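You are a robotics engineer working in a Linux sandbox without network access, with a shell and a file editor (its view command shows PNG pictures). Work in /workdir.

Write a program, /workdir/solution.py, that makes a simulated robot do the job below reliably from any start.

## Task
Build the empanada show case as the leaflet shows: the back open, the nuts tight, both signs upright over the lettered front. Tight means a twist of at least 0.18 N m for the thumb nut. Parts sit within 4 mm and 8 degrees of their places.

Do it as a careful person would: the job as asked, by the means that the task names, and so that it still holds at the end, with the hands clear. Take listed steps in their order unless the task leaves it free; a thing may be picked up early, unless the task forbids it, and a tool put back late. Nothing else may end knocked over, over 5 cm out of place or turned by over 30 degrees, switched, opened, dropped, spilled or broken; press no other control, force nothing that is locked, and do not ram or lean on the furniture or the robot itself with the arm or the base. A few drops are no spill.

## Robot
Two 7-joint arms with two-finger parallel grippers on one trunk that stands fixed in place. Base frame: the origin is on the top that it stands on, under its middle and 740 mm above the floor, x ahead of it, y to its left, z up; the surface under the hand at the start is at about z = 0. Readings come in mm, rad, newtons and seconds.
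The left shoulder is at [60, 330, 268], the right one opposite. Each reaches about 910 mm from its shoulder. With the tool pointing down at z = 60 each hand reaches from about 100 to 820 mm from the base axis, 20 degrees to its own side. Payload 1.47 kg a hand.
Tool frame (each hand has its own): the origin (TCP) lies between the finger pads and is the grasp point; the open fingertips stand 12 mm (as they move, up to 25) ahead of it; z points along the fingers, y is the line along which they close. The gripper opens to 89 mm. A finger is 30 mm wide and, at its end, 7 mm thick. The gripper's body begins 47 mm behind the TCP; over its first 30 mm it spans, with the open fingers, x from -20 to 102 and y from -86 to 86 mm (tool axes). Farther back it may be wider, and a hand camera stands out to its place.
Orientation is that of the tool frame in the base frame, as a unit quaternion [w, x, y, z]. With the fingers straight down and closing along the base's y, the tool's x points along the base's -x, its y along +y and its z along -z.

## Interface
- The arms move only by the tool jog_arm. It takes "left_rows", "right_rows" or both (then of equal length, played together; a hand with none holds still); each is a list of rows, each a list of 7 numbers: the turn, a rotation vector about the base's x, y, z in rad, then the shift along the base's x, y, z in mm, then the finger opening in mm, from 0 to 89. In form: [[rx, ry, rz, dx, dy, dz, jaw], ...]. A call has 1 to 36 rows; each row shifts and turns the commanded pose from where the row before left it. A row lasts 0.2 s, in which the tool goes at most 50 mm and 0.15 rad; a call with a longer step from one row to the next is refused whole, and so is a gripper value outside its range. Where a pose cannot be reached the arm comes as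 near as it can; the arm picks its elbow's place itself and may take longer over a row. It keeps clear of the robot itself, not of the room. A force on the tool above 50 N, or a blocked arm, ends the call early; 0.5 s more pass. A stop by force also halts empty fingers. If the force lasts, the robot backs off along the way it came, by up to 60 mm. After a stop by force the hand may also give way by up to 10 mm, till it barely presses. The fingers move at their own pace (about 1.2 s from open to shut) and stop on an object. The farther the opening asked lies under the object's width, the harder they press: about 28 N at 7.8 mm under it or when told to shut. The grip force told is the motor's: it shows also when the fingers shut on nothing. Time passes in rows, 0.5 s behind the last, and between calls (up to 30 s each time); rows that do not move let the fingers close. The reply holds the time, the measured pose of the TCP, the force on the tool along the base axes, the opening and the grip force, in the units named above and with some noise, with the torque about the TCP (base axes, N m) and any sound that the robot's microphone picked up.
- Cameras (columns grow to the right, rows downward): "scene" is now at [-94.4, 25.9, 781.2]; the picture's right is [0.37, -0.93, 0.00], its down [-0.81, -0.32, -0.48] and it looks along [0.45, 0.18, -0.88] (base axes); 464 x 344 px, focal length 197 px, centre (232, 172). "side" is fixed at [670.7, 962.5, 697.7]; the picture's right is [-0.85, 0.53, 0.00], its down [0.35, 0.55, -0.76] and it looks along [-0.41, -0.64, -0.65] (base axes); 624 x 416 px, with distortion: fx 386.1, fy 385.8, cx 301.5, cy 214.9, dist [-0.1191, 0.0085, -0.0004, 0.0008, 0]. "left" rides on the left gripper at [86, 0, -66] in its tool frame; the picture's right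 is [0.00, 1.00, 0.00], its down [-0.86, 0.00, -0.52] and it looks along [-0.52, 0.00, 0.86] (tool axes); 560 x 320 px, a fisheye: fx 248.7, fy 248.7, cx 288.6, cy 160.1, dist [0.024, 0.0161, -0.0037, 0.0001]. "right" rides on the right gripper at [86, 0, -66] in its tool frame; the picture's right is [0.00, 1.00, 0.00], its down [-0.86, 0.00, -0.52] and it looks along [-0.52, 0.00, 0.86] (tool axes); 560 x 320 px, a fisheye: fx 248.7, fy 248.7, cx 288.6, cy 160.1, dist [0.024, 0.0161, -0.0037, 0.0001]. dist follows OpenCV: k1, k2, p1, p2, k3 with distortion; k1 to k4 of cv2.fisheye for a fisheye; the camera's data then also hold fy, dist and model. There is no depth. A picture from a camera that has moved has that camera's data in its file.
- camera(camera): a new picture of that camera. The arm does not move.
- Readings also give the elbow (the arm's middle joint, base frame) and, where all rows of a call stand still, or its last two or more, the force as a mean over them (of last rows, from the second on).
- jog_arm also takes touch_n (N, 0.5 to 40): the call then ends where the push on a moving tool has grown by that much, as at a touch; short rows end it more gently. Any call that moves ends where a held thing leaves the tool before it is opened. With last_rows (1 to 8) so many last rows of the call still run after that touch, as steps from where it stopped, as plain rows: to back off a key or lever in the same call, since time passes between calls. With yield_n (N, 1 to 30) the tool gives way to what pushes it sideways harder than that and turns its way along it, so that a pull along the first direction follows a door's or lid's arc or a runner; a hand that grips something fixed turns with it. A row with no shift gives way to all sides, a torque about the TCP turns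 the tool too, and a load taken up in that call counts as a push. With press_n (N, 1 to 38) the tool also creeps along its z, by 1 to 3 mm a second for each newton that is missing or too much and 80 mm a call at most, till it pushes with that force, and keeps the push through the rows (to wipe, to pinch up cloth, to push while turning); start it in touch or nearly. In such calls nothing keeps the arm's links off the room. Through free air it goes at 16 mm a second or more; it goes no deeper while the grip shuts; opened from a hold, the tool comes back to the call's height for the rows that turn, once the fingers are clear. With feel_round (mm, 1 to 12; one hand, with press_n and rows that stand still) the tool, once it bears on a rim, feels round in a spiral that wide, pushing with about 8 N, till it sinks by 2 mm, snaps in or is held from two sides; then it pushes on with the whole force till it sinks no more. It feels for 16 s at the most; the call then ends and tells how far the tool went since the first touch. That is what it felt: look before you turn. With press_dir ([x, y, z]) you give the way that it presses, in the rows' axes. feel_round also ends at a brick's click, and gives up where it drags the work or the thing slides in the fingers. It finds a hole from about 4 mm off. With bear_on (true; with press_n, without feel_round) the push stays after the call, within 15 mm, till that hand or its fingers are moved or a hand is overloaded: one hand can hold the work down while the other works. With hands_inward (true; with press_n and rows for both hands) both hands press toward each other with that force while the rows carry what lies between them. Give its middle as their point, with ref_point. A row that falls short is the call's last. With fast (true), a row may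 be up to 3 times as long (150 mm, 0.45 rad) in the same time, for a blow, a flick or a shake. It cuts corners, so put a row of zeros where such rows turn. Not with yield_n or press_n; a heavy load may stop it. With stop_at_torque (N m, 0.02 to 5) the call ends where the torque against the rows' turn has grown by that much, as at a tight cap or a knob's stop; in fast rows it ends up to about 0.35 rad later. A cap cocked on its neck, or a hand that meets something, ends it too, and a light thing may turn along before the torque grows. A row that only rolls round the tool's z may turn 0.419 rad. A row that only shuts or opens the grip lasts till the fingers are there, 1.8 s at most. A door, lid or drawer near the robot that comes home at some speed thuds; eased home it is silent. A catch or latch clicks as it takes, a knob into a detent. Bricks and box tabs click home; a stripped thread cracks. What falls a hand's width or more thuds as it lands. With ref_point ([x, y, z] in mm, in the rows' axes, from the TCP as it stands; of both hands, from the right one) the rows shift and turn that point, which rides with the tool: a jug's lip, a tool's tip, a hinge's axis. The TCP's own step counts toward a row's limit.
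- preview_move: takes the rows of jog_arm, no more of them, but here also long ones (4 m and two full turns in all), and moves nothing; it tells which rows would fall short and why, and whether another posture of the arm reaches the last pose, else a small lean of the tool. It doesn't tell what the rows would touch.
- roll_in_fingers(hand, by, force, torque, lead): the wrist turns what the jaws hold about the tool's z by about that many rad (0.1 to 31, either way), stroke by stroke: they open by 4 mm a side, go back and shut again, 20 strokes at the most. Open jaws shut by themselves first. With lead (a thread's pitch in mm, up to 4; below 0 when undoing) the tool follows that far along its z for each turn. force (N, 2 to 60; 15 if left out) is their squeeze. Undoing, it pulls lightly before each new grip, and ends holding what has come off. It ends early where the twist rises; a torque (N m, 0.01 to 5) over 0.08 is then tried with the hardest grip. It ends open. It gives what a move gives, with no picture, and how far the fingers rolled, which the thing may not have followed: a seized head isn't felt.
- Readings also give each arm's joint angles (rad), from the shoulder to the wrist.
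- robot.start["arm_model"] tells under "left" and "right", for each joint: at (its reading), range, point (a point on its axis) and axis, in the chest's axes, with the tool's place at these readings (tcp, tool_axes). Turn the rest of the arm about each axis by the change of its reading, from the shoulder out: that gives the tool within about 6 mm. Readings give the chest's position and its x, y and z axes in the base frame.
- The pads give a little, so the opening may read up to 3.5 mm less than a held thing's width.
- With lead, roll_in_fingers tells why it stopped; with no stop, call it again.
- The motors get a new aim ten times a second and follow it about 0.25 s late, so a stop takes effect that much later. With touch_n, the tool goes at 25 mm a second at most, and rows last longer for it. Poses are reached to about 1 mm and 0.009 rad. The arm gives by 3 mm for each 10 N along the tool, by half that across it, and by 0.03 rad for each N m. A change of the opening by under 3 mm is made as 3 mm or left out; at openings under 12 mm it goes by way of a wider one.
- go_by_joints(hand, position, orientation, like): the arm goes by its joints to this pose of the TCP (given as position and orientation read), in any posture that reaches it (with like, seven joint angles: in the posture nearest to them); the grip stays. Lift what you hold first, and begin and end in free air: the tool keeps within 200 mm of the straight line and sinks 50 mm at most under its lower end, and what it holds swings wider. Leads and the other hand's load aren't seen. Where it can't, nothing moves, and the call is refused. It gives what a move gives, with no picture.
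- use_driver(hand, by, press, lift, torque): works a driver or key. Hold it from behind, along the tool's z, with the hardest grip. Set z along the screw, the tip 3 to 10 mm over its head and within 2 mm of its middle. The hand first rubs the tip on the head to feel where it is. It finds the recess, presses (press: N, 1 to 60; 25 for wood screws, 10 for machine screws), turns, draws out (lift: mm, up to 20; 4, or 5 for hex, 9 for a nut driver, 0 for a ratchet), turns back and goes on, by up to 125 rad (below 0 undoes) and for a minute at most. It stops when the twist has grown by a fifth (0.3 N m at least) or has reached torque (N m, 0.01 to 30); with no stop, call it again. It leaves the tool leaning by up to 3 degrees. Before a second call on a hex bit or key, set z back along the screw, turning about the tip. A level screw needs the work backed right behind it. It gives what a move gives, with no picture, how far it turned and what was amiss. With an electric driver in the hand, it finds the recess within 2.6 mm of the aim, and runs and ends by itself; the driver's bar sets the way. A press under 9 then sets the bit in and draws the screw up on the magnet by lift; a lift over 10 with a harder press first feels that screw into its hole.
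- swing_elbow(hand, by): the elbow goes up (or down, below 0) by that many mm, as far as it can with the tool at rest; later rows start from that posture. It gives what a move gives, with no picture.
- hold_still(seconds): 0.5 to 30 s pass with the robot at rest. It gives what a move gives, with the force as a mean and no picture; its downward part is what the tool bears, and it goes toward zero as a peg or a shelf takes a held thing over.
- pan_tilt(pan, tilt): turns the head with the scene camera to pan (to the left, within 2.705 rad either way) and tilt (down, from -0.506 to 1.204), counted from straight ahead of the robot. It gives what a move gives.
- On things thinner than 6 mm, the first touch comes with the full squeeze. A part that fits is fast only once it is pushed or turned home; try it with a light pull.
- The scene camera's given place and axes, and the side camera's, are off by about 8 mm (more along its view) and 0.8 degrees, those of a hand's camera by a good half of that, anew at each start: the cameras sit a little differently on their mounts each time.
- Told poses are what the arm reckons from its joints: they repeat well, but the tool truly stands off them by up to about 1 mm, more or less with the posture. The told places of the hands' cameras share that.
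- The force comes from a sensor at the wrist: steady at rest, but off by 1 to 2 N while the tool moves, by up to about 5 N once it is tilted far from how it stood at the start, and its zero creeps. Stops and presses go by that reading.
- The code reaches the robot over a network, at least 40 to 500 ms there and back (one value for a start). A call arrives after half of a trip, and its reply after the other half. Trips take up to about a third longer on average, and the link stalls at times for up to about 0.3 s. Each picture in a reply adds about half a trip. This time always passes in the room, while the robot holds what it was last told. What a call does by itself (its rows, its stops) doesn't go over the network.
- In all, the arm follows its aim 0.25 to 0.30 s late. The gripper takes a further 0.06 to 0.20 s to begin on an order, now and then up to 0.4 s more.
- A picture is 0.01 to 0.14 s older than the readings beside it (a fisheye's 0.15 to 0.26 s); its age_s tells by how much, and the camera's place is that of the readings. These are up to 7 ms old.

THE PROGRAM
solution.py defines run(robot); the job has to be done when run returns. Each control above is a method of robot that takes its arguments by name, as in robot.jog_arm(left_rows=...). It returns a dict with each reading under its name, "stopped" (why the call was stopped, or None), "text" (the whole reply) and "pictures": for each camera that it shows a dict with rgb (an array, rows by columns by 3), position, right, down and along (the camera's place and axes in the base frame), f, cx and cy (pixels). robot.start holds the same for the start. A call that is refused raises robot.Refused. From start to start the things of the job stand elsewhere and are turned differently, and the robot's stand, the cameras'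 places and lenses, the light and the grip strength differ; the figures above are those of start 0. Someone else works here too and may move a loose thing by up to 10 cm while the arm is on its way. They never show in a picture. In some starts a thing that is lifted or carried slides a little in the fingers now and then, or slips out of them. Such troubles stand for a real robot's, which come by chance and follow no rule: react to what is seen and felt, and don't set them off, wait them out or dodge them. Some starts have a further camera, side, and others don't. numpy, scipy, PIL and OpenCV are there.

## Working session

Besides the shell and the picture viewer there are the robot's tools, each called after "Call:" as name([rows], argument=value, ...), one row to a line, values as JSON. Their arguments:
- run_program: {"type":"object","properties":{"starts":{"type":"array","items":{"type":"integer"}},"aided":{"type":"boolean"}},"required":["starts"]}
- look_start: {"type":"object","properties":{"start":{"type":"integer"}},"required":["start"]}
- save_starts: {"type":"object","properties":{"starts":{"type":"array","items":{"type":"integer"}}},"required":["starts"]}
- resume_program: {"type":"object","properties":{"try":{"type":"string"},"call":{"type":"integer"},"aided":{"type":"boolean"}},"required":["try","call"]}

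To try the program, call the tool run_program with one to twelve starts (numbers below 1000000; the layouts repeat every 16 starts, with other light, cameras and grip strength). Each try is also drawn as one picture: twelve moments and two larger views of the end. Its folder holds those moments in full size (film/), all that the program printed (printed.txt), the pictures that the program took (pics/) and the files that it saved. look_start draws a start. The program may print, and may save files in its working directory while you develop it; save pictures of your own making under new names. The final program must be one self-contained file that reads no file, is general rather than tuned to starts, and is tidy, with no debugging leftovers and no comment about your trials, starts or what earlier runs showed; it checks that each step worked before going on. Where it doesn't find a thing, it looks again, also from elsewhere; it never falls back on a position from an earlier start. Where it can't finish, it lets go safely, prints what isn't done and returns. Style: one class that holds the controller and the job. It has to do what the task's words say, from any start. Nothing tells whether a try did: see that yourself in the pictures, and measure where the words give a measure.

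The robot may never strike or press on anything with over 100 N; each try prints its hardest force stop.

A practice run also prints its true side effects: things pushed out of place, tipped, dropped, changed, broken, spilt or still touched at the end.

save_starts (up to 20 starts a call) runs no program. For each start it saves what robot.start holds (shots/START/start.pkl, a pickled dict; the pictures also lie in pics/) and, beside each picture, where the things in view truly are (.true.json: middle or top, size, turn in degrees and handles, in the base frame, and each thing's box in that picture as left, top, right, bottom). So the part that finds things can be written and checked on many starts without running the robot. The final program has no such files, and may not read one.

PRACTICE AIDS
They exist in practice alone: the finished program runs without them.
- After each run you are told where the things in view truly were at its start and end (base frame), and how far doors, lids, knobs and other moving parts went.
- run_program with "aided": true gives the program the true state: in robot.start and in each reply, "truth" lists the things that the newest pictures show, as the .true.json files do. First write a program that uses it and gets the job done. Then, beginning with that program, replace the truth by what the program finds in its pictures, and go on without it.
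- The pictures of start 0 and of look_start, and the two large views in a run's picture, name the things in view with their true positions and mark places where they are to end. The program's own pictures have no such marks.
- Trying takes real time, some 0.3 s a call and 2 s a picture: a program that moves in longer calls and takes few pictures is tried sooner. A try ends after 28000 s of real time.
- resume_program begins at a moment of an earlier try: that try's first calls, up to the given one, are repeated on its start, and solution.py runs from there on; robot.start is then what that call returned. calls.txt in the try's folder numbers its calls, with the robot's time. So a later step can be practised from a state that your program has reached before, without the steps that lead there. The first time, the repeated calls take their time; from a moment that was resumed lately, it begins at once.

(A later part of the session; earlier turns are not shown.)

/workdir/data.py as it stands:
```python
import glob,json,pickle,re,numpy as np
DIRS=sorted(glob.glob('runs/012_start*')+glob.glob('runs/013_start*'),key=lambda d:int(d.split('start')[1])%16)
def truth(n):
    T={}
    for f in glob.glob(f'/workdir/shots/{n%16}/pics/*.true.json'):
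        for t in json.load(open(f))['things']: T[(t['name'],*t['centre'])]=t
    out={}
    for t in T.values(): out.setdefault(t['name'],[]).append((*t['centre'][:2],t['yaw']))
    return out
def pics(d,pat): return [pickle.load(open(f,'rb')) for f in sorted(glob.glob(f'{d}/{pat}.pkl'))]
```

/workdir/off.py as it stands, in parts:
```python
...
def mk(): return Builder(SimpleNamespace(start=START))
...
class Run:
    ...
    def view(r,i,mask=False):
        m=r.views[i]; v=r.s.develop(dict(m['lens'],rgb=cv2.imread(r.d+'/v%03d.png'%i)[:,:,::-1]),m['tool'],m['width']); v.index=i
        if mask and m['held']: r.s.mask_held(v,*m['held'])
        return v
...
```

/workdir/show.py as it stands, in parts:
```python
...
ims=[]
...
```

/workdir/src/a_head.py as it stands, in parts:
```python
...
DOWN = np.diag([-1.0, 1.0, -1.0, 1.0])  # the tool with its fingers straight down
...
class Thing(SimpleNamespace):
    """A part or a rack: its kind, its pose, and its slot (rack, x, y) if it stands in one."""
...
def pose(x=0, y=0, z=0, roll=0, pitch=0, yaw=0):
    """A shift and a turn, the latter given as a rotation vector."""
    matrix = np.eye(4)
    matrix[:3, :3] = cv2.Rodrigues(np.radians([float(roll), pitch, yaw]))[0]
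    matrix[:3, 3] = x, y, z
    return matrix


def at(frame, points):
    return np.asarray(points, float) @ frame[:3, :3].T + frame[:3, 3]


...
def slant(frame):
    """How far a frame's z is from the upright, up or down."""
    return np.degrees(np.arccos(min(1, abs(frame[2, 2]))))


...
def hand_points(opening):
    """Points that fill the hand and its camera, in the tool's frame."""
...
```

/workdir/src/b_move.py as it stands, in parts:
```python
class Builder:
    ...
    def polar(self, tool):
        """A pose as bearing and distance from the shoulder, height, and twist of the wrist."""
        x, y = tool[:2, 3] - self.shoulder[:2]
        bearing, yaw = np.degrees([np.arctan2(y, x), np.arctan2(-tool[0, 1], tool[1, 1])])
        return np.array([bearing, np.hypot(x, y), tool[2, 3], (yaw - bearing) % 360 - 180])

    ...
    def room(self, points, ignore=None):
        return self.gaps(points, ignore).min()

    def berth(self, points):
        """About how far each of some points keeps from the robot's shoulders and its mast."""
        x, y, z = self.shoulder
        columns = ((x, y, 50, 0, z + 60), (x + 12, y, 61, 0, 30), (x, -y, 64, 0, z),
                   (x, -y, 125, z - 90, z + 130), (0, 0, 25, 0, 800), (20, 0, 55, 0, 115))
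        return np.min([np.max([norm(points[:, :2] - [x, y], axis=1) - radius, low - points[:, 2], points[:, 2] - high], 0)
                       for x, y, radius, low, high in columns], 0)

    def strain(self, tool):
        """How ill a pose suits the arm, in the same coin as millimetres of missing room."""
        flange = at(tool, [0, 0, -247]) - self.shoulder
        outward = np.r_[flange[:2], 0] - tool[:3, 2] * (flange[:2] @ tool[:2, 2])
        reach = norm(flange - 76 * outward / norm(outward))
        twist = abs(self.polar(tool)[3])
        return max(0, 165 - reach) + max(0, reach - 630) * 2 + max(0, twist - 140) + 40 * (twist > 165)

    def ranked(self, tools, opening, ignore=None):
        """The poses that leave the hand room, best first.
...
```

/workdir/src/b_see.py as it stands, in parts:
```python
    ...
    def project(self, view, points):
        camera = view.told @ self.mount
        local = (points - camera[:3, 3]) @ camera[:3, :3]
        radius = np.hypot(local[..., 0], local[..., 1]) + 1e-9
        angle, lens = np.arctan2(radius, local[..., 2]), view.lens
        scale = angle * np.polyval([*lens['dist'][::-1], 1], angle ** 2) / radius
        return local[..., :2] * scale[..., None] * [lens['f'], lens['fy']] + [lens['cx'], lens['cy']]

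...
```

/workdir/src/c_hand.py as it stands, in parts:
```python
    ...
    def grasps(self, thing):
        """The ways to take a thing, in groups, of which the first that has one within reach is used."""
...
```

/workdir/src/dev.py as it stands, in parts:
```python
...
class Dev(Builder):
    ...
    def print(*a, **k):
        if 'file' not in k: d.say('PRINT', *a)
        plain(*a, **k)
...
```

```bash
cd /workdir && for i in 64 68 72; do echo "--- $i"; ./lg runs/030_start$i/log.txt | grep -E "=====|PRINT|DROP|TILTED|stock post [[]|take| any#|seek|stand" | grep -v "post rack" | cut -c1-130 | awk '!(/any#/ && p) {print} {p=/any#/}' | head -48; done
```

```text
--- 64
 3.1 ===== post [102. -62.]
 126.0 ===== post [102. 62.]
 168.8 ===== post [-102. 62.]
 186.1 stand post
 186.1 DROP post [151.1 -54.5 315. ]
 192.9 PRINT post: the post left the fingers
 221.3 seek post [207.5 -49.4 203.4]
 253.4 any#88 q0.61 [111.9 -57.1 30.3] vs truth [23.9 -11.1 -9.7] 1.7 z8 tilt 70/69
 253.4 seek post [140. -55.4 64.1]
 310.1 any#92 q0.53 [108.8 -56.3 50.2] vs truth [20.8 -10.3 10.2] -29.7 z8 tilt 70/72
 310.1 seek post [548.6 -121.1 103.3]
 360.4 any#98 q0.56 [557.2 -258.8 63.2] vs truth [101.2 -347.8 -23.8] 31.0 z27 tilt 0/68
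 360.4 TILTED slotted post [88.0,-45.0,40.0] case [256.5 -299. 40. ] 69 [8.0,73.0]
 360.4 TILTED slotted post [88.0,-46.0,40.0] case [257.5 -298.9 40. ] 70 [8.0,72.0]
 405.3 stand post
 418.9 take post [240. -150.4 0. ] slant 0 
 456.4 ===== post [-102. -62.]
 484.5 seek post [139.3 -54.3 63.5]
 541.0 any#138 q0.72 [88.7 -45. 40.1] vs truth [0.7 1. 0.1] 0.5 z8 tilt 70/69
 541.0 stock post [88.7 -45. 40.1] z axis [-0.8 0.4 0.4] vs truth [0.7 1. 0.1] 0.5 z8 tilt 70/69
 541.0 TILTED slotted post [88.0,-46.0,40.0] case [257.2 -298.8 40. ] 70 [8.0,72.0]
 541.0 take post [138.6 -70.6 18.8] slant 69 
 588.3 PRINT post: the fingers met something at the post
 620.2 seek post [139.6 -71.1 18.8]
 655.7 any#169 q0.64 [91.5 -43.4 43.2] vs truth [2.5 2.6 3.2] -35.4 z8 tilt 70/69
 655.7 stock post [91.5 -43.4 43.2] z axis [-0.8 0.4 0.4] vs truth [2.5 2.6 3.2] -35.4 z8 tilt 70/69
 655.7 TILTED slotted post [88.0,-46.0,40.0] case [257.1 -298.9 40. ] 70 [8.0,72.0]
 655.7 TILTED slotted post [89.0,-46.0,40.0] case [257.1 -297.9 40. ] 70 [8.0,72.0]
 655.7 take post [141.3 -68.9 21.6] slant 69 
 714.2 stand post
 723.9 DROP post [216.7 -61.6 142.1]
 727.4 PRINT post: the post left the fingers
 758.6 seek post [300. -61.6 58. ]
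 793.4 any#195 q0.82 [262.1 -29.3 11.6] vs truth [0.1 0.7 -0.4] 20.5 z0 tilt 90/90
 793.4 stock post [262.1 -29.3 12. ] z axis [-1. -0.1 -0. ] vs truth [0.1 0.7 0. ] 20.5 z0 tilt 90/90
 793.4 TILTED slotted post [262.0,-30.0,12.0] case [232.5 -126. 12. ] 90 [0.0,24.0]
 793.4 take post [321.9 -23.6 12. ] slant 90 
 843.2 stand post
 861.6 take post [300. -91.2 0. ] slant 0 
--- 68
 3.9 ===== post [102. -62.]
 126.6 ===== post [102. 62.]
 171.8 ===== post [-102. 62.]
 188.3 DROP post [391.9 -7.4 315. ]
 192.5 PRINT post: the post left the fingers
 221.6 seek post [434.7 94.2 211. ]
 259.6 any#99 q0.87 [383.8 -23.9 59.9] vs truth [-0.2 -1.9 -0.1] 0.5 z0 tilt 0/0
 259.6 stock post [383.8 -23.9 60. ] z axis [0. 0. 1.] vs truth [-0.2 -1.9 0. ] 0.5 z0 tilt 0/0
 259.6 take post [383.8 -23.9 0. ] slant 0 
 326.4 ===== post [-102. -62.]
 345.2 DROP post [353.8 236.5 315. ]
 351.0 PRINT post: the post left the fingers
 380.7 seek post [314.4 294.9 211. ]
 416.2 any#134 q0.77 [271.1 230.6 28.6] vs truth [1.1 -0.4 -0.4] -33.4 z0 tilt 105/75
 416.2 stock post [271.1 230.6 28.6] z axis [0.9 -0.4 0.3] vs truth [1.1 -0.4 -0.4] -33.4 z0 tilt 105/75
 416.2 TILTED slotted post [270.0,231.0,29.0] case [-40.4 -113.1 29. ] 105 [0.0,58.0]
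 416.2 take post [219.4 256.7 13.1] slant 75 
 462.1 stand post
 486.3 take post [300. 500. 12.] slant 90 
 503.3 stand post
 520.8 take post [360. 560. 0.] slant 0 
--- 72
 4.9 ===== post [102. -62.]
 105.6 DROP post [122.7 -12.6 279.8]
 108.6 PRINT post: the post left the fingers
 137.2 seek post [122.6 -12.5 211. ]
 165.7 any#74 q0.43 [132.9 -48.3 12.4] vs truth [-21.1 14.7 -55.6] -0.3 z8 tilt 0/88
 230.7 ===== post [102. 62.]
 270.1 ===== post [-102. 62.]
 294.1 DROP post [481.2 301.4 286. ]
 297.1 PRINT post: the post left the fingers
 325.8 seek post [481.2 301.3 182. ]
 357.0 any#126 q0.82 [479.9 302.3 94.4] vs truth [0.9 -0.7 0.4] -0.3 z34 tilt 1/1
 357.0 stock post [479.9 302.3 94.4] z axis [-0. -0. 1.] vs truth [0.9 -0.7 0.4] -0.3 z34 tilt 1/0
 357.0 take post [479.9 302.3 34.4] slant 0 
 425.3 ===== post [-102. -62.]
 443.7 DROP post [368.5 281.3 315. ]
 449.3 PRINT post: the post left the fingers
 479.0 seek post [356.6 307.1 211. ]
 509.1 any#161 q0.77 [283.7 262.9 25.1] vs truth [0.7 0.9 -0.9] 24.5 z0 tilt 103/77
 509.1 stock post [283.7 262.9 25.1] z axis [0.9 0.4 0.2] vs truth [0.7 0.9 -0.9] 24.5 z0 tilt 103/77
 509.1 TILTED slotted post [283.0,262.0,26.0] case [-53. -133.7 26. ] 103 [0.0,52.0]
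 509.1 take post [230.1 239.3 11.9] slant 77 
 558.9 stand post
 580.8 take post [270. -151.2 12. ] slant 90 
 597.1 stand post
 615.5 take post [270. -91.2 -0. ] slant 0 
```

```bash
cd /workdir && for i in 66 70 74; do echo "--- $i"; ./lg runs/030_start$i/log.txt | grep -E "===== [^p]|PRINT|DROP|TILTED|stock [a-z ]* [[]|take [^p]| any#|seek|stand|roll" | cut -c1-150 | awk '!(/any#/ && p) && !(/roll/ && q) {print} {p=/any#/; q=/roll/}' | head -62; done
```

```text
--- 66
 3.6 ===== tea light [-28. 0.]
 60.0 take tea light [248.9 162.4 0. ] slant 0 
 105.8 DROP tea light [321.9 199.8 315. ]
 110.2 PRINT tea light: the tea light left the fingers
 139.6 seek tea light [371.8 243.6 285. ]
 179.2 any#71 q0.22 [256.6 59. 38.5] vs truth [-6.4 30. 30.5] 0.0 z0 tilt 0/3
 179.2 stock tea light [261. 28.2 8. ] z axis [0. 0. 1.] vs truth [-2. -0.8 0. ] 0.0 z0 tilt 0/0
 179.2 seek tea light [263.7 29.2 23.9]
 238.2 any#73 q0.96 [260.9 28.3 7.4] vs truth [-2.1 -0.7 -0.6] 0.0 z0 tilt 0/2
 238.2 stock tea light [260.9 28.3 8. ] z axis [0. -0. 1.] vs truth [-2.1 -0.7 0. ] 0.0 z0 tilt 0/0
 238.2 take tea light [260.9 28.3 0. ] slant 0 
 459.8 stand post
 512.0 ===== roof [0. 0.]
 512.0 take roof [444. 519.3 0. ] slant 0 
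 547.2 ===== black sign [-42. -52.]
 547.2 take black sign [131.5 98.9 8. ] slant 0 ('sign rack',0,-24)
 561.5 DROP black sign [131.4 99.6 315. ]
 564.9 PRINT black sign: the black sign left the fingers
 592.9 seek black sign [131.5 99.5 270. ]
--- 70
 3.6 ===== tea light [-28. 0.]
 59.5 take tea light [316.7 41.9 0. ] slant 0 
 104.4 DROP tea light [371.1 201.5 315. ]
 109.1 PRINT tea light: the tea light left the fingers
 137.4 seek tea light [370.9 253.6 285. ]
 175.5 any#71 q0.90 [377.9 198.5 35. ] vs truth [-1.1 0.5 0. ] 0.0 z27 tilt 0/0
 175.5 stock tea light [442.3 31.6 8. ] z axis [0. 0. 1.] vs truth [-0.7 0.6 0. ] 0.0 z0 tilt 0/0
 175.5 stock tea light [377.9 198.5 35. ] z axis [-0. -0. 1.] vs truth [-1.1 0.5 0. ] 0.0 z27 tilt 0/0
 175.5 take tea light [377.9 198.5 27. ] slant 0 
 373.6 stand post
 427.4 ===== roof [0. 0.]
 427.4 take roof [422.1 542.7 0. ] slant 0 
 461.2 ===== black sign [-42. -52.]
 461.2 take black sign [181. 61.6 8. ] slant 0 ('sign rack',0,-24)
 487.1 DROP black sign [333.5 261.3 217.3]
 537.7 PRINT black sign: the black sign found no way in
 574.5 ===== yellow sign [42. -52.]
 574.5 take yellow sign [228.5 67.4 8. ] slant 0 ('sign rack',0,24)
 588.5 DROP yellow sign [315.5 150. 315. ]
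 592.0 PRINT yellow sign: the yellow sign left the fingers
 619.7 seek yellow sign [331.6 176. 270. ]
 653.9 any#160 q0.95 [316.2 151.6 177. ] vs truth [0.2 0.6 0. ] -0.5 z155 tilt 0/1
 653.9 stock yellow sign [316.2 151.6 177. ] z axis [-0. -0. 1.] vs truth [0.2 0.6 0. ] -0.4 z155 tilt 0/0
 653.9 take yellow sign [316.2 151.6 155. ] slant 0 
 701.5 ===== nut [102. -62.]
 701.5 take nut [246.4 226.5 0. ] slant 0 
 730.0 DROP nut [212.9 167.8 239.5]
 733.4 PRINT nut: the nut left the fingers
 762.3 seek nut [206.7 157. 284.7]
 798.7 any#193 q0.85 [166.7 269.9 6.4] vs truth [-54.3 -31.1 -0.6] 0.0 z0 tilt 0/3
 798.7 stock nut [169.5 376. 6.5] z axis [0. 0. 1.] vs truth [-0.5 1. -0.5] 0.0 z0 tilt 0/0
 798.7 stock nut [208.6 53.5 20.6] z axis [-0. -0. 1.] vs truth [-12.4 -247.5 13.6] 0.0 z0 tilt 0/0
 798.7 stock nut [166.7 269.9 6.5] z axis [-0. 0. 1.] vs truth [-54.3 -31.1 -0.5] 0.0 z0 tilt 0/0
 798.7 seek nut [168.4 270.6 14.1]
 858.3 any#206 q0.86 [166.9 269.9 6.5] vs truth [-54.1 -31.1 -0.5] 0.0 z0 tilt 0/3
 858.3 stock nut [208.6 53.5 20.6] z axis [-0. -0. 1.] vs truth [-12.4 -247.5 13.6] 0.0 z0 tilt 0/0
 858.3 stock nut [166.9 269.9 6.5] z axis [-0. 0. 1.] vs truth [-54.1 -31.1 -0.5] 0.0 z0 tilt 0/0
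 858.3 stock nut [169.8 375.9 6.5] z axis [-0. 0. 1.] vs truth [-0.2 0.9 -0.5] 0.0 z0 tilt 0/0
 858.3 take nut [208.6 53.5 14.1] slant 0 
 898.8 PRINT nut: the fingers missed the nut
 928.2 seek nut [201. 60.6 14.1]
 963.5 any#232 q0.69 [210.9 60.8 13.4] vs truth [-10.1 -240.2 6.4] 0.0 z0 tilt 0/8
 963.5 stock nut [167. 270.1 6.5] z axis [-0. 0. 1.] vs truth [-54. -30.9 -0.5] 0.0 z0 tilt 0/0
 963.5 stock nut [169.5 376. 6.5] z axis [-0. 0. 1.] vs truth [-0.5 1. -0.5] 0.0 z0 tilt 0/0
 963.5 stock nut [220.4 301.3 6.5] z axis [0. 0. 1.] vs truth [-0.6 0.3 -0.5] 0.0 z0 tilt 0/0
 963.5 stock nut [210.9 60.8 13.4] z axis [-0. 0. 1.] vs truth [-10.1 -240.2 6.4] 0.0 z0 tilt 0/0
 963.5 take nut [210.9 60.8 6.9] slant 0 
1007.6 stand nut
1024.2 take nut [330. -2.4 0. ] slant 0 
1182.8 roll {'by': 6,'torque': 0.27,'lead': 1.0} [329.1 115.8 183.6] case[100.6 -63.5] tw-149 w 38.5 F [-0.3 0.4 0. ] T [-0.06,-0.01,0.0] fingers roll
1386.5 PRINT nut: the nut never came tight
1415.8 seek nut [168.6 270.5 15.7]
1473.0 any#274 q0.86 [166.8 269.9 6.4] vs truth [-54.2 -31.1 -0.6] 0.0 z0 tilt 0/3
1473.0 stock nut [166.8 269.9 6.5] z axis [-0. 0. 1.] vs truth [-54.2 -31.1 -0.5] 0.0 z0 tilt 0/0
1473.0 stock nut [169.6 375.9 6.5] z axis [-0. 0. 1.] vs truth [-0.4 0.9 -0.5] 0.0 z0 tilt 0/0
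1473.0 seek nut [327.5 113.4 159.9]
1530.9 any#284 q0.74 [166.6 269.8 6.2] vs truth [-54.4 -31.2 -0.8] 0.0 z0 tilt 0/3
1530.9 stock nut [166.8 269.9 6.5] z axis [-0. 0. 1.] vs truth [-54.2 -31.1 -0.5] 0.0 z0 tilt 0/0
1530.9 stock nut [169.6 375.9 6.5] z axis [-0. 0. 1.] vs truth [-0.4 0.9 -0.5] 0.0 z0 tilt 0/0
1530.9 take nut [166.8 269.9 0. ] slant 0 
1567.1 stand nut
1582.9 take nut [330. -2.4 0. ] slant 0 
--- 74
 4.7 ===== tea light [-28. 0.]
 61.7 take tea light [338. -5.2 0. ] slant 0 
 108.2 DROP tea light [395.2 191.8 315. ]
 113.2 PRINT tea light: the tea light left the fingers
 140.4 seek tea light [394.9 199.7 285. ]
 180.6 any#71 q0.81 [388.5 201.9 39.4] vs truth [-0.5 1.9 0.4] 0.0 z26 tilt 13/10
 180.6 stock tea light [269.9 -37.5 8. ] z axis [0. 0. 1.] vs truth [-0.1 1.5 0. ] 0.0 z0 tilt 0/0
 180.6 stock tea light [388.5 201.9 39.4] z axis [0.2 -0.1 1. ] vs truth [-0.5 1.9 0.4] 0.0 z26 tilt 13/10
 180.6 TILTED tea light [389.0,200.0,39.0] case [-27.1 -5.9 39. ] 13 [26.0,52.0]
 180.6 take tea light [387.1 202.4 31.5] slant 10 
 342.2 stand post
 411.9 stand post
 466.1 ===== roof [0. 0.]
 466.1 take roof [437.6 465.2 0. ] slant 0 
 473.0 PRINT roof: the roof is not where it was
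 503.1 take roof [524. 435.7 0. ] slant 0 
 552.3 ===== black sign [-42. -52.]
 552.3 take black sign [168.1 62.3 8. ] slant 0 ('sign rack',0,-24)
 574.1 DROP black sign [361.5 220.4 234. ]
 576.6 PRINT black sign: the black sign left the fingers
 608.2 seek black sign [361.4 220. 189. ]
 643.2 any#179 q0.72 [372. 218.9 176.9] vs truth [-1. 0.9 -0.1] 0.6 z166 tilt 69/70
 643.2 stock black sign [372. 218.9 176.9] z axis [0.9 -0.2 0.3] vs truth [-1. 0.9 -0.1] 0.6 z166 tilt 69/70
 643.2 TILTED black flavour sign [373.0,218.0,177.0] case [-41.9 -25.3 177. ] 69 [166.0,187.0]
 643.2 take black sign [351.6 222.7 169.5] slant 70 
 675.6 stand black sign
 693.0 take black sign [360. -32. 0.] slant 0 
 742.5 ===== yellow sign [42. -52.]
 742.5 take yellow sign [212.3 47. 8. ] slant 0 ('sign rack',0,24)
 761.4 DROP yellow sign [329.9 139.7 261. ]
 764.6 PRINT yellow sign: the yellow sign left the fingers
 794.0 seek yellow sign [330. 140.2 189. ]
 829.4 any#211 q0.83 [330.7 140.2 177.7] vs truth [0.7 1.2 0.7] -0.7 z155 tilt 0/3
 829.4 stock yellow sign [330.7 140.2 177.7] z axis [-0. 0. 1.] vs truth [0.7 1.2 0.7] -0.8 z155 tilt 0/0
 829.4 take yellow sign [330.7 140.2 155.7] slant 0 
 893.2 ===== nut [102. -62.]
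 893.2 take nut [250.4 266.7 0. ] slant 0 
 920.2 stand nut
 920.2 DROP nut [263.4 86.6 315. ]
 927.7 PRINT nut: the nut left the fingers
 956.7 seek nut [270.1 41.6 285.3]
 992.0 any#241 q0.74 [159.1 141.5 7. ] vs truth [-67.9 49.5 -4. ] 0.0 z-2 tilt 157/5
 992.0 stock nut [177.7 289.7 6.5] z axis [0. 0. 1.] vs truth [-0.3 0.7 -0.5] 0.0 z0 tilt 0/0
 992.0 stock nut [189.7 212.3 6.5] z axis [0. 0. 1.] vs truth [11.7 -76.7 -0.5] 0.0 z0 tilt 0/0
 992.0 stock nut [159.1 141.5 6.5] z axis [-0. 0. 1.] vs truth [-67.9 49.5 -4.5] 0.0 z-2 tilt 157/0
 992.0 seek nut [179.5 290.1 16. ]
1051.8 any#247 q0.79 [177.4 289.8 7.1] vs truth [-0.6 0.8 0.1] 0.0 z0 tilt 0/4
1051.8 stock nut [177.4 289.8 6.5] z axis [-0. 0. 1.] vs truth [-0.6 0.8 -0.5] 0.0 z0 tilt 0/0
1051.8 stock nut [158.8 140.9 6.5] z axis [-0. 0. 1.] vs truth [-68.2 48.9 -4.5] 0.0 z-2 tilt 157/0
1051.8 seek nut [224.1 91.4 14.1]
1109.7 any#265 q0.80 [158.9 141.5 6.7] vs truth [-68.1 49.5 -4.3] 0.0 z-2 tilt 157/3
1109.7 stock nut [177.4 289.8 6.5] z axis [-0. 0. 1.] vs truth [-0.6 0.8 -0.5] 0.0 z0 tilt 0/0
1109.7 stock nut [158.9 141.5 6.5] z axis [-0. 0. 1.] vs truth [-68.1 49.5 -4.5] 0.0 z-2 tilt 157/0
1109.7 stock nut [189.3 212.3 6.5] z axis [0. 0. 1.] vs truth [11.3 -76.7 -0.5] 0.0 z0 tilt 0/0
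1109.7 TILTED thumb nut [227.0,92.0,11.0] case [108.4 -144.2 11. ] 157 [-2.0,24.0]
1109.7 take nut [189.3 212.3 0. ] slant 0 
1153.4 stand nut
1169.7 take nut [360. -32. 0.] slant 0 
1283.7 roll {'by': 6,'torque': 0.27,'lead': 1.0} [310.2 83. 182.9] case[102.3 -60.8] tw-48 w 38.3 F [-0.8 0.1 0.4] T [-0.02,-0.11,0.01] fingers rolled
```

```bash
cd /workdir && ./lg runs/029_start3/log.txt | awk '$1>=178 && $1<=210' | cut -c1-260; cat > t3.py <<'E'
from off import *
s=mk(); s.case=pose(374,225,yaw=-81)
s.loose=[Thing('nut',pose(157.7,322)),Thing('nut',pose(135,270)),Thing('nut',pose(240,145)),Thing('pane rack',pose(176,535,yaw=-99)),Thing('sign rack',pose(152,104.5,yaw=-67)),Thing('short pane',pose(169,490,8,yaw=-99),1),Thing('long pane',pose(221,528,8,yaw=-99),1)]
s.aim=pose(355,-54,315,yaw=-67)@DOWN
n=s.loose[0]; g=s.grasps(n); print([len(x) for x in g])
R=s.ranked(g[0],46,n); print(len(R))
for k,t in enumerate(R[:70]):
    p=at(t,hand_points(46)); print(k,t[:3,3],'sl %.0f tw %.0f room %.0f berth %.0f strain %.0f'%(slant(t),s.polar(t)[3],s.room(p,n),s.berth(p).min(),s.strain(t)))
E
python3 t3.py | head -40
```

```text
 179.3 15 t2 [235.4 136.1 30.3] tw-72 w 25.9 F [-0.4 0. 1.1] T [-0.11,-0.03,-0.02] stop 15: TOUCH
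 181.1 1 [235.5 136.2 30.3] tw-72 w 46.1 F [-0.2 0.1 0.8] T [-0.11,-0.03,-0.01]
 182.6 3 [227.3 122.3 55.4] tw-69 w 46.1 F [0. 0.7 0.8] T [-0.18,-0.01,-0.03]
 185.2 8 [147. -17.8 315. ] tw-44 w 46.1 F [0.3 0.1 0.5] T [-0.08,0.02,0.02]
 192.7 go_b [298.6 361.5 315.1] tw8 w 46.1 F [0.4 -0.5 0. ] T [0.09,0.08,-0.04]
 192.7 chose [165.1 325.3 31. ] slant 26 twist 18 room 4 berth 4 strain 21
 194.4 fit#55 nut v17 q0.82 [157.3 323.4] d [0.1 0.2] vs truth [0.3 1.4] 0.0 z0 tilt 0
 197.7 8 [175.1 328.2 52.2] tw16 w 46.1 F [0.3 -0.3 0.2] T [0.06,0.04,-0.02]
 199.0 fit#56 nut v18 q0.73 [156.2 322.5] d [-1.1 -0.9] vs truth [-0.8 0.5] 0.0 z0 tilt 0
 200.8 1 [175. 327.3 52.6] tw16 w 46.1 F [0.4 -0.2 0.5] T [0.06,0.04,-0.02]
 204.2 5 t5 [164.2 324.7 30.5] tw18 w 46.1 F [0.4 -0.5 0.5] T [0.1,0.03,-0.04]
 205.9 1 [164. 324.8 30.4] tw18 w 25.9 F [0.2 -0.6 0.9] T [0.11,0.03,-0.04]
 207.8 4 [173.3 327.3 50.1] tw16 w 25.9 F [0.4 -0.9 0.1] T [0.14,0.04,-0.07]
[264]
134
0 [165.68 324.14  30.98] sl 26 tw 18 room 5 berth 4 strain 21
1 [167.22 324.55  30.44] sl 32 tw 18 room -0 berth 5 strain 0
2 [163.08 323.44  30.65] sl 30 tw 19 room 1 berth 1 strain 7
3 [164.86 317.87  30.98] sl 26 tw -23 room 2 berth 2 strain 23
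4 [166.24 326.93  30.44] sl 32 tw 32 room 10 berth -3 strain 2
5 [162.53 319.21  30.65] sl 30 tw -24 room 2 berth -2 strain 9
6 [159.58 321.5   31.18] sl 22 tw -10 room 5 berth 4 strain 42
7 [164.67 315.03  30.44] sl 32 tw -37 room 2 berth -5 strain 6
8 [164.67 315.03  30.44] sl 32 tw 143 room 2 berth -5 strain 9
9 [164.86 326.13  30.98] sl 26 tw 32 room 10 berth -3 strain 28
10 [159.65 322.    31.18] sl 22 tw 5 room -1 berth 6 strain 42
11 [162.53 324.79  30.65] sl 30 tw 33 room 7 berth -6 strain 14
12 [159.58 322.5   31.18] sl 22 tw 19 room 4 berth -1 strain 44
13 [163.54 316.16  30.98] sl 26 tw -37 room 3 berth -5 strain 32
14 [163.54 316.16  30.98] sl 26 tw 143 room 3 berth -5 strain 34
15 [161.64 318.06  30.65] sl 30 tw -38 room 2 berth -8 strain 18
16 [161.64 318.06  30.65] sl 30 tw 142 room 2 berth -8 strain 19
17 [166.24 326.93  30.44] sl 32 tw -148 room 10 berth -7 strain 10
18 [159.39 321.03  31.18] sl 22 tw -25 room 4 berth -3 strain 46
19 [162.63 313.46  30.44] sl 32 tw 129 room 4 berth -9 strain 18
20 [162.63 313.46  30.44] sl 32 tw -51 room 4 berth -9 strain 18
21 [162.53 324.79  30.65] sl 30 tw -147 room 7 berth -10 strain 21
22 [155.16 322.68  31.12] sl 12 tw -11 room 7 berth 2 strain 90
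23 [163.54 327.84  30.98] sl 26 tw 46 room 8 berth -8 strain 39
24 [161.64 325.94  30.65] sl 30 tw 47 room 3 berth -11 strain 25
25 [163.54 327.84  30.98] sl 26 tw -134 room 8 berth -8 strain 39
26 [161.64 325.94  30.65] sl 30 tw -133 room 3 berth -11 strain 25
27 [160.25 312.48  30.44] sl 32 tw 115 room 8 berth -9 strain 35
28 [160.25 312.48  30.44] sl 32 tw -65 room 8 berth -9 strain 35
29 [160.49 317.17  30.65] sl 30 tw 127 room 7 berth -11 strain 30
30 [161.83 314.84  30.98] sl 26 tw 128 room 4 berth -9 strain 44
31 [160.49 317.17  30.65] sl 30 tw -53 room 7 berth -11 strain 30
32 [161.83 314.84  30.98] sl 26 tw -52 room 4 berth -9 strain 44
33 [159.39 322.97  31.18] sl 22 tw 34 room 5 berth -8 strain 51
34 [155.07 322.    31.12] sl 12 tw 5 room 4 berth 4 strain 90
35 [164.86 326.13  30.98] sl 26 tw -148 room 10 berth -11 strain 36
36 [160.49 326.83  30.65] sl 30 tw -118 room -0 berth -11 strain 40
37 [159.14 316.62  30.65] sl 30 tw 113 room 12 berth -10 strain 46
```

```bash
cd /workdir && ./lg runs/030_start71/log.txt | awk '$1>=318 && $1<=386' | cut -c1-170; ./lg runs/030_start70/log.txt | awk '$1>=1024 && $1<=1215' | cut -c1-330 | awk 'NR<34 || /roll/'
```

```text
 318.0 12 t5 [125.3 -80.2 112.4] tw-12 w 41.5 F [-0.3 0.2 0.4] T [-0.02,-0.07,0.0]
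 319.4 1 [125.3 -80.3 112.5] tw-12 w 24.1 F [-0.4 0.1 0.5] T [-0.03,-0.06,0.0]
 321.1 5 [125.5 -79.8 138.6] tw-12 w 24.1 F [0. 0. -0.9] T [0.01,-0.03,0.01]
 322.8 5 [125.6 -79.3 314. ] tw-12 w 24.1 F [-0.1 -0.1 -1.7] T [0.01,-0.05,0.0]
 326.1 13 [473.2 129.7 314.8] case[102.7 61.8] tw-54 w 24.1 F [-0.1 0. -0.8] T [0.0,-0.03,0.01]
 326.1 chose [473.4 129.9 132. ] slant 0 twist -54 room 12 berth 316 strain 0
 327.5 truth in hand [1.2 0.5 -0.6] tilt 0
 327.5 fit#72 post v28 q0.80 [473.4 130.5] d [5.] HELD
 327.5 fit#73 post v28 q0.54 [473.4 130.5] d [4.4] HELD
 327.5 fit#74 post v28 q0.43 [473.5 130.6] d [-0.1] HELD
 327.5 fit#75 base v28 q0.81 [394.4 219.2] d [0.9 -0.3 -0.1] vs truth [2.4 -0.8 -84. ] -0.1 z0 tilt 0/0
 328.8 1 [473.2 128.6 285.2] case[102.8 62. ] tw-54 w 24.1 F [0.2 -0.1 -0.6] T [0.02,0.0,0.0]
 331.0 9 t3 [473. 128.9 269.2] case[102.5 61.9] tw-54 w 24.1 F [-0.2 0.4 -0.8] T [-0.05,-0.04,0.01] stop 8: TOUCH
 332.2 truth in hand [0.4 0.1 0.3] tilt 0
 332.2 fit#76 post v29 q0.72 [473.2 129.6] d [3.6] HELD
 332.2 fit#77 post v29 q0.42 [473.2 129.6] d [3.1] HELD
 332.2 fit#78 post v29 q0.31 [473.3 129.7] d [1.6] HELD
 334.0 4 t6 [472.8 129.2 260.9] case[102.1 61.7] tw-54 w 24.1 F [-0.1 0.1 -0.8] T [0.0,-0.04,0.01]
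 339.3 23 t7 [472.5 129.8 146.6] case[101.5 61.5] tw-54 w 24.1 F [-3.4 2.5 0.7] T [-0.07,0.05,0.0]
 341.3 11 t6 [472.7 129.8 138.6] case[101.5 61.7] tw-54 w 24.1 F [-2.1 1.6 1. ] T [0.03,0.03,-0.01] stop 7: TOUCH
 342.6 truth in hand [1.5 0.8 0.1] tilt 0
 342.6 fit#79 post v30 q0.76 [472.4 131. ] d [4.2] HELD
 342.6 fit#80 post v30 q0.52 [472.4 131.1] d [4.] HELD
 342.6 fit#81 post v30 q0.32 [472.3 131.2] d [-0.1] HELD
 343.8 1 [472.6 129.9 138.9] case[101.4 61.7] tw-54 w 24.1 F [-1.9 1.8 -2.1] T [-0.02,-0.06,0.01]
 344.6 1 [472.5 129.5 140.4] case[101.8 61.5] tw-54 w 24.1 F [-1.7 3.7 -2.3] T [-0.06,-0.06,0.01]
 345.9 8 t6 [472.5 129.4 140.1] case[101.9 61.5] tw-54 w 24.1 F [-2.7 2.4 -1.1] T [-0.02,-0.08,0.0] stop 3: TOUCH
 347.2 truth in hand [1.4 0.3 0.8] tilt 0
 347.2 fit#82 post v31 q0.58 [471.5 131.3] d [3.7] HELD
 347.2 fit#83 post v31 q0.39 [471.4 131.4] d [3.6] HELD
 347.2 fit#84 post v31 q0.25 [471.2 131.6] d [3.9] HELD
 348.4 1 [472.7 129.3 140.9] case[102. 61.7] tw-56 w 24.1 F [-2.5 4.4 -2.2] T [0.0,-0.08,-0.01]
 349.7 8 t6 [472.6 129.5 140.4] case[101.8 61.6] tw-56 w 24.1 F [-3.1 2.9 -0.2] T [0.12,-0.05,0.0] stop 3: TOUCH
 350.9 truth in hand [1.6 0.4 -0.2] tilt 0
 350.9 fit#85 post v32 q0.73 [471.7 131.7] d [4.2] HELD
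 350.9 fit#86 post v32 q0.48 [471.5 132. ] d [4.1] HELD
 350.9 fit#87 post v32 q0.34 [471.4 132.2] d [2.2] HELD
 352.1 1 [472.8 129.3 141.5] case[102. 61.8] tw-52 w 24.1 F [-2.2 4.4 -2. ] T [0.14,0.01,0.0]
 353.7 8 t6 [472.5 129.3 138.4] case[102. 61.5] tw-52 w 24.1 F [-3.8 3.2 1.1] T [-0.02,-0.09,0.0] stop 5: TOUCH
 354.9 truth in hand [1.4 0.4 -0. ] tilt 0
 354.9 fit#88 post v33 q0.73 [471.6 131.5] d [4.6] HELD
 354.9 fit#89 post v33 q0.48 [471.5 131.7] d [4.5] HELD
 354.9 fit#90 post v33 q0.27 [471.4 131.9] d [1.3] HELD
 356.1 1 [472.3 129.2 138.5] case[102.1 61.2] tw-54 w 24.1 F [-3.2 4.7 -1.7] T [-0.03,-0.11,0.01]
 357.0 1 [472.7 129.1 139.4] case[102.2 61.6] tw-54 w 24.1 F [-4. 4.3 -3.3] T [0.05,-0.06,0.0]
 358.2 7 t6 [472.7 129.2 139. ] case[102.1 61.6] tw-54 w 24.1 F [-3.1 2.9 -0.1] T [-0.03,-0.1,0.0] stop 3: TOUCH
 359.5 truth in hand [1.3 1.1 1.1] tilt 1
 359.5 fit#91 post v34 q0.61 [470.8 131.6] d [3.7] HELD
 359.5 fit#92 post v34 q0.43 [470.6 131.9] d [3.8] HELD
 359.5 fit#93 post v34 q0.30 [470.3 132.2] d [0.8] HELD
 360.6 1 [472.5 129.6 139. ] case[101.7 61.5] tw-54 w 24.1 F [-3.8 4.4 -2.6] T [0.21,0.12,0.0]
 361.5 1 [472.4 129.6 140.1] case[101.7 61.4] tw-54 w 24.1 F [-4.7 5. -3.7] T [0.21,0.1,0.0]
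 362.8 8 t6 [472.4 129.6 140.1] case[101.7 61.4] tw-54 w 24.1 F [-1.3 1.2 0.1] T [0.05,-0.06,0.01] stop 3: TOUCH
 364.0 truth in hand [0.8 0.8 0.8] tilt 0
 364.0 fit#94 post v35 q0.74 [473.1 129.7] d [3.4] HELD
 364.0 fit#95 post v35 q0.59 [473.2 129.6] d [2.9] HELD
 364.0 fit#96 post v35 q0.36 [473.3 129.6] d [1.6] HELD
 364.0 PRINT post: the post would not go home
 366.1 5 [471.1 130.8 314.8] case[100.3 60.3] tw-54 w 24.1 F [-0.1 0. -0.8] T [0.0,-0.04,0.0]
 367.7 4 [472. 129.9 314.7] case[101.3 61.1] tw-54 w 24.1 F [-0.2 -0.1 -0.7] T [0.02,-0.05,0.0]
 367.7 chose [473.1 128.9 131.6] slant 0 twist -54 room 12 berth 316 strain 0
 369.0 truth in hand [0.3 0.9 0.1] tilt 1
 369.0 fit#97 post v36 q0.70 [472. 130.5] d [4.3] HELD
 369.0 fit#98 post v36 q0.50 [472. 130.5] d [3.6] HELD
 369.0 fit#99 post v36 q0.42 [472. 130.6] d [-0.1] HELD
 369.0 fit#100 base v36 q0.76 [394.2 219.2] d [-0.1 -0.1 0. ] vs truth [2.2 -0.8 -84. ] -0.1 z0 tilt 0/0
 370.4 1 [472.2 129.7 285.2] case[101.6 61.4] tw-54 w 24.1 F [-0.3 0.1 -1.1] T [-0.01,-0.08,0.01]
 372.6 8 t3 [472.3 129.2 261.4] case[102.1 61.4] tw-54 w 24.1 F [-0.1 0. -0.8] T [0.0,-0.04,0.01]
 378.1 24 t7 [472.1 130.1 146.1] case[101.2 61.3] tw-54 w 24.1 F [-0.2 0.5 -0.8] T [-0.01,-0.04,0.02]
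 380.8 10 t6 [472.2 129.8 131.8] case[101.5 61.4] tw-54 w 24.1 F [-0.4 0.4 0.9] T [-0.02,-0.01,0.01] stop 10: TOUCH
 382.2 1 [472.2 129.8 131.7] case[101.5 61.4] tw-54 w 41.5 F [-0.1 0.2 0.3] T [-0.02,-0.04,0.01]
 383.4 3 [472.4 129.5 162. ] case[101.8 61.5] tw-54 w 41.5 F [-0.1 0.2 0.4] T [-0.02,-0.04,0.01]
 384.9 4 [472.4 129.7 314.6] case[101.6 61.6] tw-54 w 41.5 F [-0.1 0. 0. ] T [0.0,-0.04,0.01]
 386.0 fit#101 base v37 q0.73 [394.2 220.3] d [-1.1 0.2 -0.2] vs truth [2.2 0.3 -84. ] -0.3 z0 tilt 0/0
 386.0 fit#102 post v37 q0.92 [472.2 130.6] d [-0.5 -0.2 1. ] vs truth [1.2 0.6 0. ] 0.7 z27 tilt 0/0
 386.0 ===== post [-102. 62.]
 386.0 take post [123.3 -140. 8. ] slant 0 ('post rack',-30,0)
1024.2 7 [284.3 -80.6 315.3] tw121 w 45.5 F [-0.3 0.3 0.1] T [-0.05,-0.03,-0.03]
1024.2 take nut [330. -2.4 0. ] slant 0 
1026.9 go_b [329.8 -2.3 315. ] tw81 w 45.5 F [-0.3 0.5 0.2] T [-0.07,-0.03,0.0]
1026.9 chose [330. -2.4 28.5] slant 0 twist 81 room 22 berth 191 strain 0
1028.1 fit#236 nut v137 q0.91 [331.7 1.5] d [1.7 3.9] vs truth [110.7 -299.5 -0.5] 0.0 z0 tilt 0/0
1030.3 7 [331.4 2. 53.2] tw80 w 45.5 F [-0.4 0.2 0.3] T [-0.04,-0.03,0.01]
1031.3 fit#237 nut v138 q0.49 [333. 2.2] d [1.3 0.7] vs truth [112. -298.8 -0.5] 0.0 z0 tilt 0/0
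1032.3 1 [332.8 1.9 52.9] tw80 w 45.5 F [-0.3 0.6 0.2] T [-0.1,-0.01,0.0]
1033.9 5 t5 [332.7 2.9 28.9] tw80 w 45.5 F [-0.5 0.6 0.1] T [-0.1,-0.05,0.01]
1035.8 1 [332.7 2.8 29. ] tw80 w 25.2 F [-0.3 0.5 0.2] T [-0.07,-0.02,0.01]
1037.2 4 [333.2 1.6 50.9] tw80 w 25.2 F [-0.4 0.5 -0.1] T [-0.08,-0.03,0.0]
1039.2 7 [332.3 2.8 315.3] tw80 w 25.2 F [-0.3 0.2 -0.3] T [-0.04,-0.01,0.0]
1042.0 6 [329. 115.9 315.3] case[101.3 -62.5] tw92 w 25.2 F [-0.3 0.5 0.1] T [-0.07,-0.02,0.0]
1042.0 chose [329.6 115.2 183.5] slant 0 twist 92 room 5 berth 207 strain 0
1043.1 truth in hand [83.3 -196.8 286.8] tilt 0
1043.1 fit#238 nut v139 q0.31 [329.1 116. ] d [-4.8] HELD
1043.1 fit#239 nut v139 q0.29 [329.1 116. ] d [9.2] HELD
1043.1 fit#240 nut v139 q0.12 [329. 116.] d [-9.6] HELD
1043.1 fit#241 base v139 q0.64 [376.8 225. ] d [0.3 0.6 0. ] vs truth [0.8 -0. -84. ] -0.7 z0 tilt 0/0
1044.6 3 [329.9 115.3 209.5] case[101.7 -62.3] tw92 w 25.2 F [-0.6 0.3 0.1] T [-0.04,-0.06,0.0]
1045.7 truth in hand [83.4 -198. 181.2] tilt 0
1045.7 fit#242 nut v140 q0.49 [329.9 115.3] d [2.5] HELD
1045.7 fit#243 nut v140 q0.35 [329.9 115.4] d [9.1] HELD
1045.7 fit#244 nut v140 q0.22 [329.8 115.4] d [1.6] HELD
1045.7 fit#245 base v140 q0.45 [377.1 224.6] d [0.4 0.2 0.1] vs truth [1.1 -0.4 -84. ] -0.6 z0 tilt 0/0
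1046.8 1 [330.8 115.2 211.6] case[101.4 -61.9] tw92 w 25.2 F [-0.5 0.4 -0.2] T [-0.07,-0.05,-0.01]
1049.0 9 t3 [330.8 114.3 195.7] case[102.3 -62. ] tw92 w 25.2 F [-0.5 1. 0.7] T [-0.1,0.0,0.01] stop 8: TOUCH
1050.2 truth in hand [83.8 -199.4 165.7] tilt 0
1050.2 fit#246 nut v141 q0.43 [330.8 114.2] d [3.9] HELD
1050.2 fit#247 nut v141 q0.17 [330.8 114.3] d [-1.4] HELD
1050.2 fit#248 nut v141 q0.17 [330.7 114.3] d [4.] HELD
1051.7 5 t6 [330.9 114.2 195.8] case[102.4 -62. ] tw92 w 25.2 F [-0.4 0.7 0.7] T [-0.08,0.02,0.01] stop 4: TOUCH
1052.8 truth in hand [84.3 -200. 164.3] tilt 0
1182.8 roll {'by': 6,'torque': 0.27,'lead': 1.0} [329.1 115.8 183.6] case[100.6 -63.5] tw-149 w 38.5 F [-0.3 0.4 0. ] T [-0.06,-0.01,0.0] fingers rolled: 6.004 strokes: 3
1211.4 roll {'by': 6,'torque': 0.27,'lead': 1.0} [329.2 115.5 182.9] case[100.9 -63.4] tw-133 w 38.5 F [-0.3 0.4 0.5] T [-0.07,-0.01,0.0] fingers rolled: 6.004 strokes: 3
```

```bash
cd /workdir && cat show.py | head -20; python3 - <<'E'
from off import *
r=Run('030_start70'); ims=[]
def crop(r,i,p,size=70,sc=4):
    v=r.view(i); u=r.s.project(v,np.array([p],float))[0]
    im=cv2.getRectSubPix(np.clip(v.rgb,0,255).astype(np.uint8),(size,size),tuple(map(float,u)))
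    im=cv2.resize(im,None,fx=sc,fy=sc,interpolation=cv2.INTER_CUBIC)[::-1,::-1].copy(); cv2.putText(im,'%s v%d'%(r.d[-2:],i),(4,14),0,.5,(0,255,255),1); return im
for i in (102,103,104,105,106): ims.append(crop(r,i,(210,58,15)))
for i in (135,136,137,138): ims.append(crop(r,i,(210,58,15) if i<137 else (332,2,8),70 if i in(135,137) else 140,4 if i in(135,137) else 2))
f=[f for f in r.fits if f['kind']=='nut' and len(f['views'])==1][:2]
ims.append(crop(r,f[1]['views'][0],f[1]['where'][:3,3]+[0,0,8],140,2))
r=Run('030_start74')
for i in (145,146,147,148,149): ims.append(crop(r,i,(227,92,11)))
im=np.vstack([np.hstack(ims[k:k+5]) for k in (0,5,10)]); cv2.imwrite('v/a.png',im[:,:,::-1])
E
```

```text
import sys,cv2,numpy as np
# show.py out cols scale files...   (hand pictures are turned upright)
out,cols,sc=sys.argv[1],int(sys.argv[2]),float(sys.argv[3])
ims=[]
for f in sys.argv[4:]:
    i=cv2.imread(f)
    if i.shape[:2]==(320,560): i=i[::-1,::-1]
    i=cv2.resize(i,None,fx=sc,fy=sc,interpolation=cv2.INTER_CUBIC)
    cv2.putText(i,f.split('/')[-1][:-4],(5,16),0,0.55,(0,255,255),1)
    ims.append(i)
h=max(i.shape[0] for i in ims); w=max(i.shape[1] for i in ims)
M=np.zeros(((len(ims)+cols-1)//cols*h,cols*w,3),np.uint8)
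for k,i in enumerate(ims): M[(k//cols)*h:(k//cols)*h+i.shape[0],(k%cols)*w:(k%cols)*w+i.shape[1]]=i
cv2.imwrite(out,M)
```

View /workdir/v/a.png

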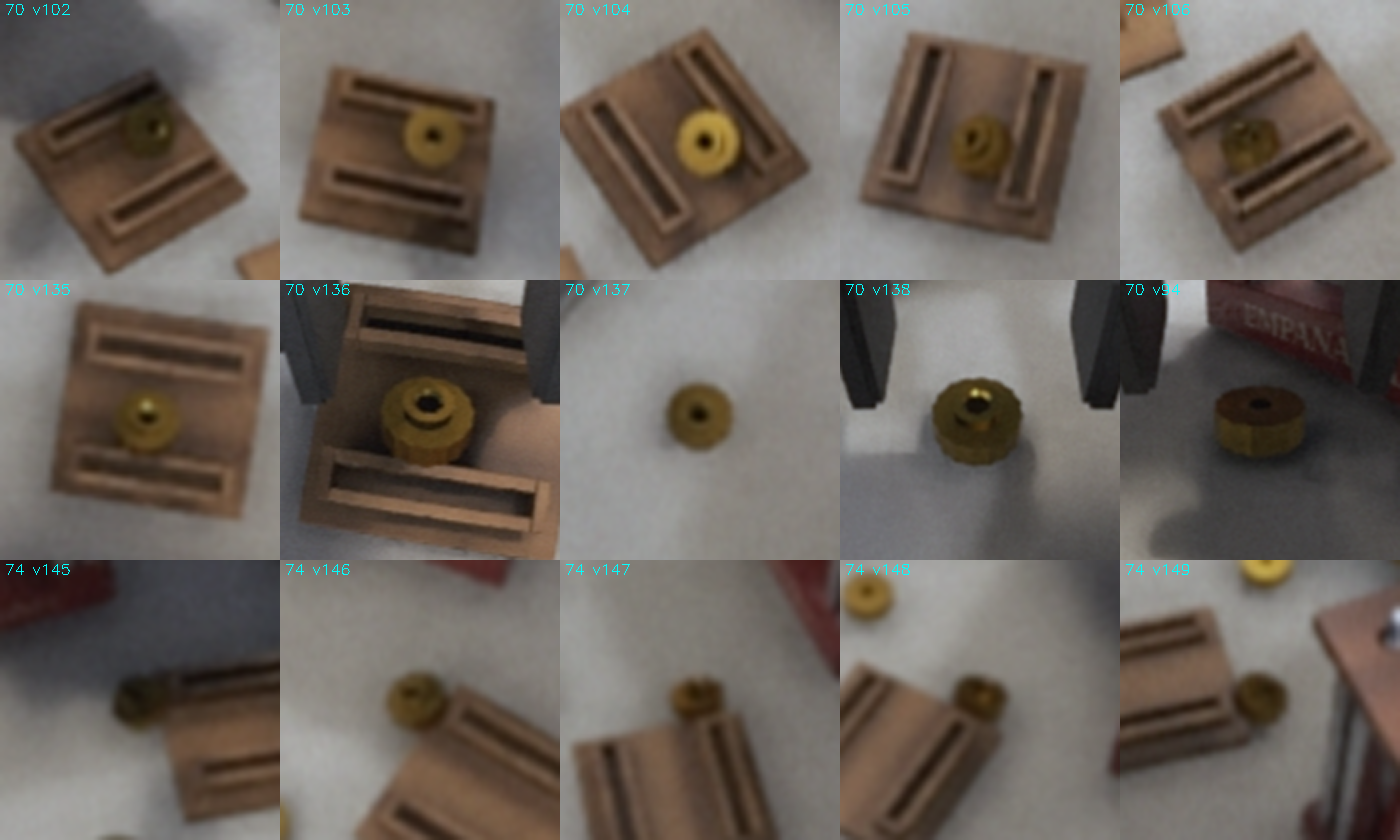

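```bash
cd /workdir && grep -h -E "TRUE (thumb nut|tea light|.* flavour sign)" runs/029_start*/log.txt | awk '{$1="";print}' | sort -u | grep -v -E "tilt 0 \[(0.0|8.0)" | cut -c1-140; echo; grep -h "DROP" runs/029_start*/log.txt | awk '{print $3,$4}' | sed 's/\[.*//' | sort | uniq -c; echo; grep -l "left the fingers" runs/0{1,2}[0-8]_*/printed.txt | while read f; do echo $f $(grep "left the fingers" $f | cut -d: -f1 | tr '\n' ','); done
```

```text
 TRUE black flavour sign [264.0, 208.0, 3.0] [ -17.5 -122.5 3. ] yaw 49.0 tilt 90 [0.0, 6.0]
 TRUE black flavour sign [264.0, 208.0, 3.0] [ -17.7 -122.3 3. ] yaw 49.0 tilt 90 [0.0, 6.0]
 TRUE black flavour sign [271.0, 108.0, 3.0] [ 100.1 -137.4 3. ] yaw -83.0 tilt 90 [0.0, 6.0]
 TRUE black flavour sign [271.0, 108.0, 3.0] [ 101.1 -137.3 3. ] yaw -83.0 tilt 90 [0.0, 6.0]
 TRUE black flavour sign [280.0, 141.0, 3.0] [ 59.5 -116.2 3. ] yaw -16.0 tilt 90 [0.0, 6.0]
 TRUE black flavour sign [326.0, 182.0, 49.0] [ 35.2 -57.8 49. ] yaw 104.0 tilt 172 [27.0, 71.0]
 TRUE black flavour sign [326.0, 182.0, 49.0] [ 35.9 -57.4 49. ] yaw 104.0 tilt 172 [27.0, 71.0]
 TRUE black flavour sign [357.0, 434.0, 10.0] [-253.1 -82.4 10. ] yaw 118.0 tilt 107 [0.0, 19.0]
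 TRUE tea light [371.0, 215.0, 39.0] [-40.6 -27.5 39. ] yaw -68.0 tilt 12 [25.0, 52.0]
 TRUE tea light [385.0, 143.0, 35.0] [27.4 -0.3 35. ] yaw -38.0 tilt 0 [27.0, 43.0]
 TRUE tea light [398.0, 167.0, 35.0] [27.4 0.3 35. ] yaw -87.0 tilt 0 [27.0, 43.0]
 TRUE tea light [401.0, 223.0, 35.0] [-28.7 0.4 35. ] yaw -110.0 tilt 0 [27.0, 43.0]
 TRUE tea light [425.0, 254.0, 35.0] [-20.7 51.2 35. ] yaw 9.0 tilt 0 [27.0, 43.0]
 TRUE tea light [425.0, 254.0, 35.0] [-21.2 50.9 35. ] yaw 9.0 tilt 0 [27.0, 43.0]
 TRUE thumb nut [329.0, 188.0, 34.0] [ 10. -69.7 34. ] yaw -69.0 tilt 0 [27.0, 40.0]
 TRUE thumb nut [432.0, 59.0, 167.0] [101.1 61.7 167. ] yaw -132.0 tilt 0 [161.0, 174.0]
 TRUE thumb nut [433.0, 137.0, 34.0] [95.6 41.3 34. ] yaw -49.0 tilt 180 [27.0, 40.0]
 TRUE thumb nut [433.0, 137.0, 34.0] [96.2 41.8 34. ] yaw -49.0 tilt 180 [27.0, 40.0]
 TRUE thumb nut [467.0, 123.0, 167.0] [101.9 62.5 167. ] yaw -52.0 tilt 0 [161.0, 174.0]
 TRUE thumb nut [467.0, 123.0, 167.0] [102.5 62. 167. ] yaw -52.0 tilt 0 [161.0, 174.0]
 TRUE yellow flavour sign [260.0, 51.0, 3.0] [ 141.3 -105.8 3. ] yaw -106.0 tilt 90 [0.0, 6.0]
 TRUE yellow flavour sign [294.0, -25.0, 3.0] [ 235. -120.4 3. ] yaw 62.0 tilt 90 [0.0, 6.0]
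 TRUE yellow flavour sign [294.0, -25.0, 3.0] [ 235.9 -119.6 3. ] yaw 62.0 tilt 90 [0.0, 6.0]
 TRUE yellow flavour sign [325.0, 30.0, 3.0] [168. -65.4 3. ] yaw -12.0 tilt 90 [0.0, 6.0]

      5 black sign
      4 long pane
     10 nut 
     14 post 
      8 short pane
      6 tea light
      4 yellow sign

runs/014_start0/printed.txt tray,tray,
runs/015_start2/printed.txt post,
runs/016_start33/printed.txt nut,nut,
runs/018_start49/printed.txt tray,short pane,short pane,
runs/018_start51/printed.txt tray,
runs/018_start60/printed.txt long pane,nut,
runs/018_start61/printed.txt tray,post,short pane,
runs/028_start43/printed.txt tray,nut,post,
runs/028_start51/printed.txt tray,
```

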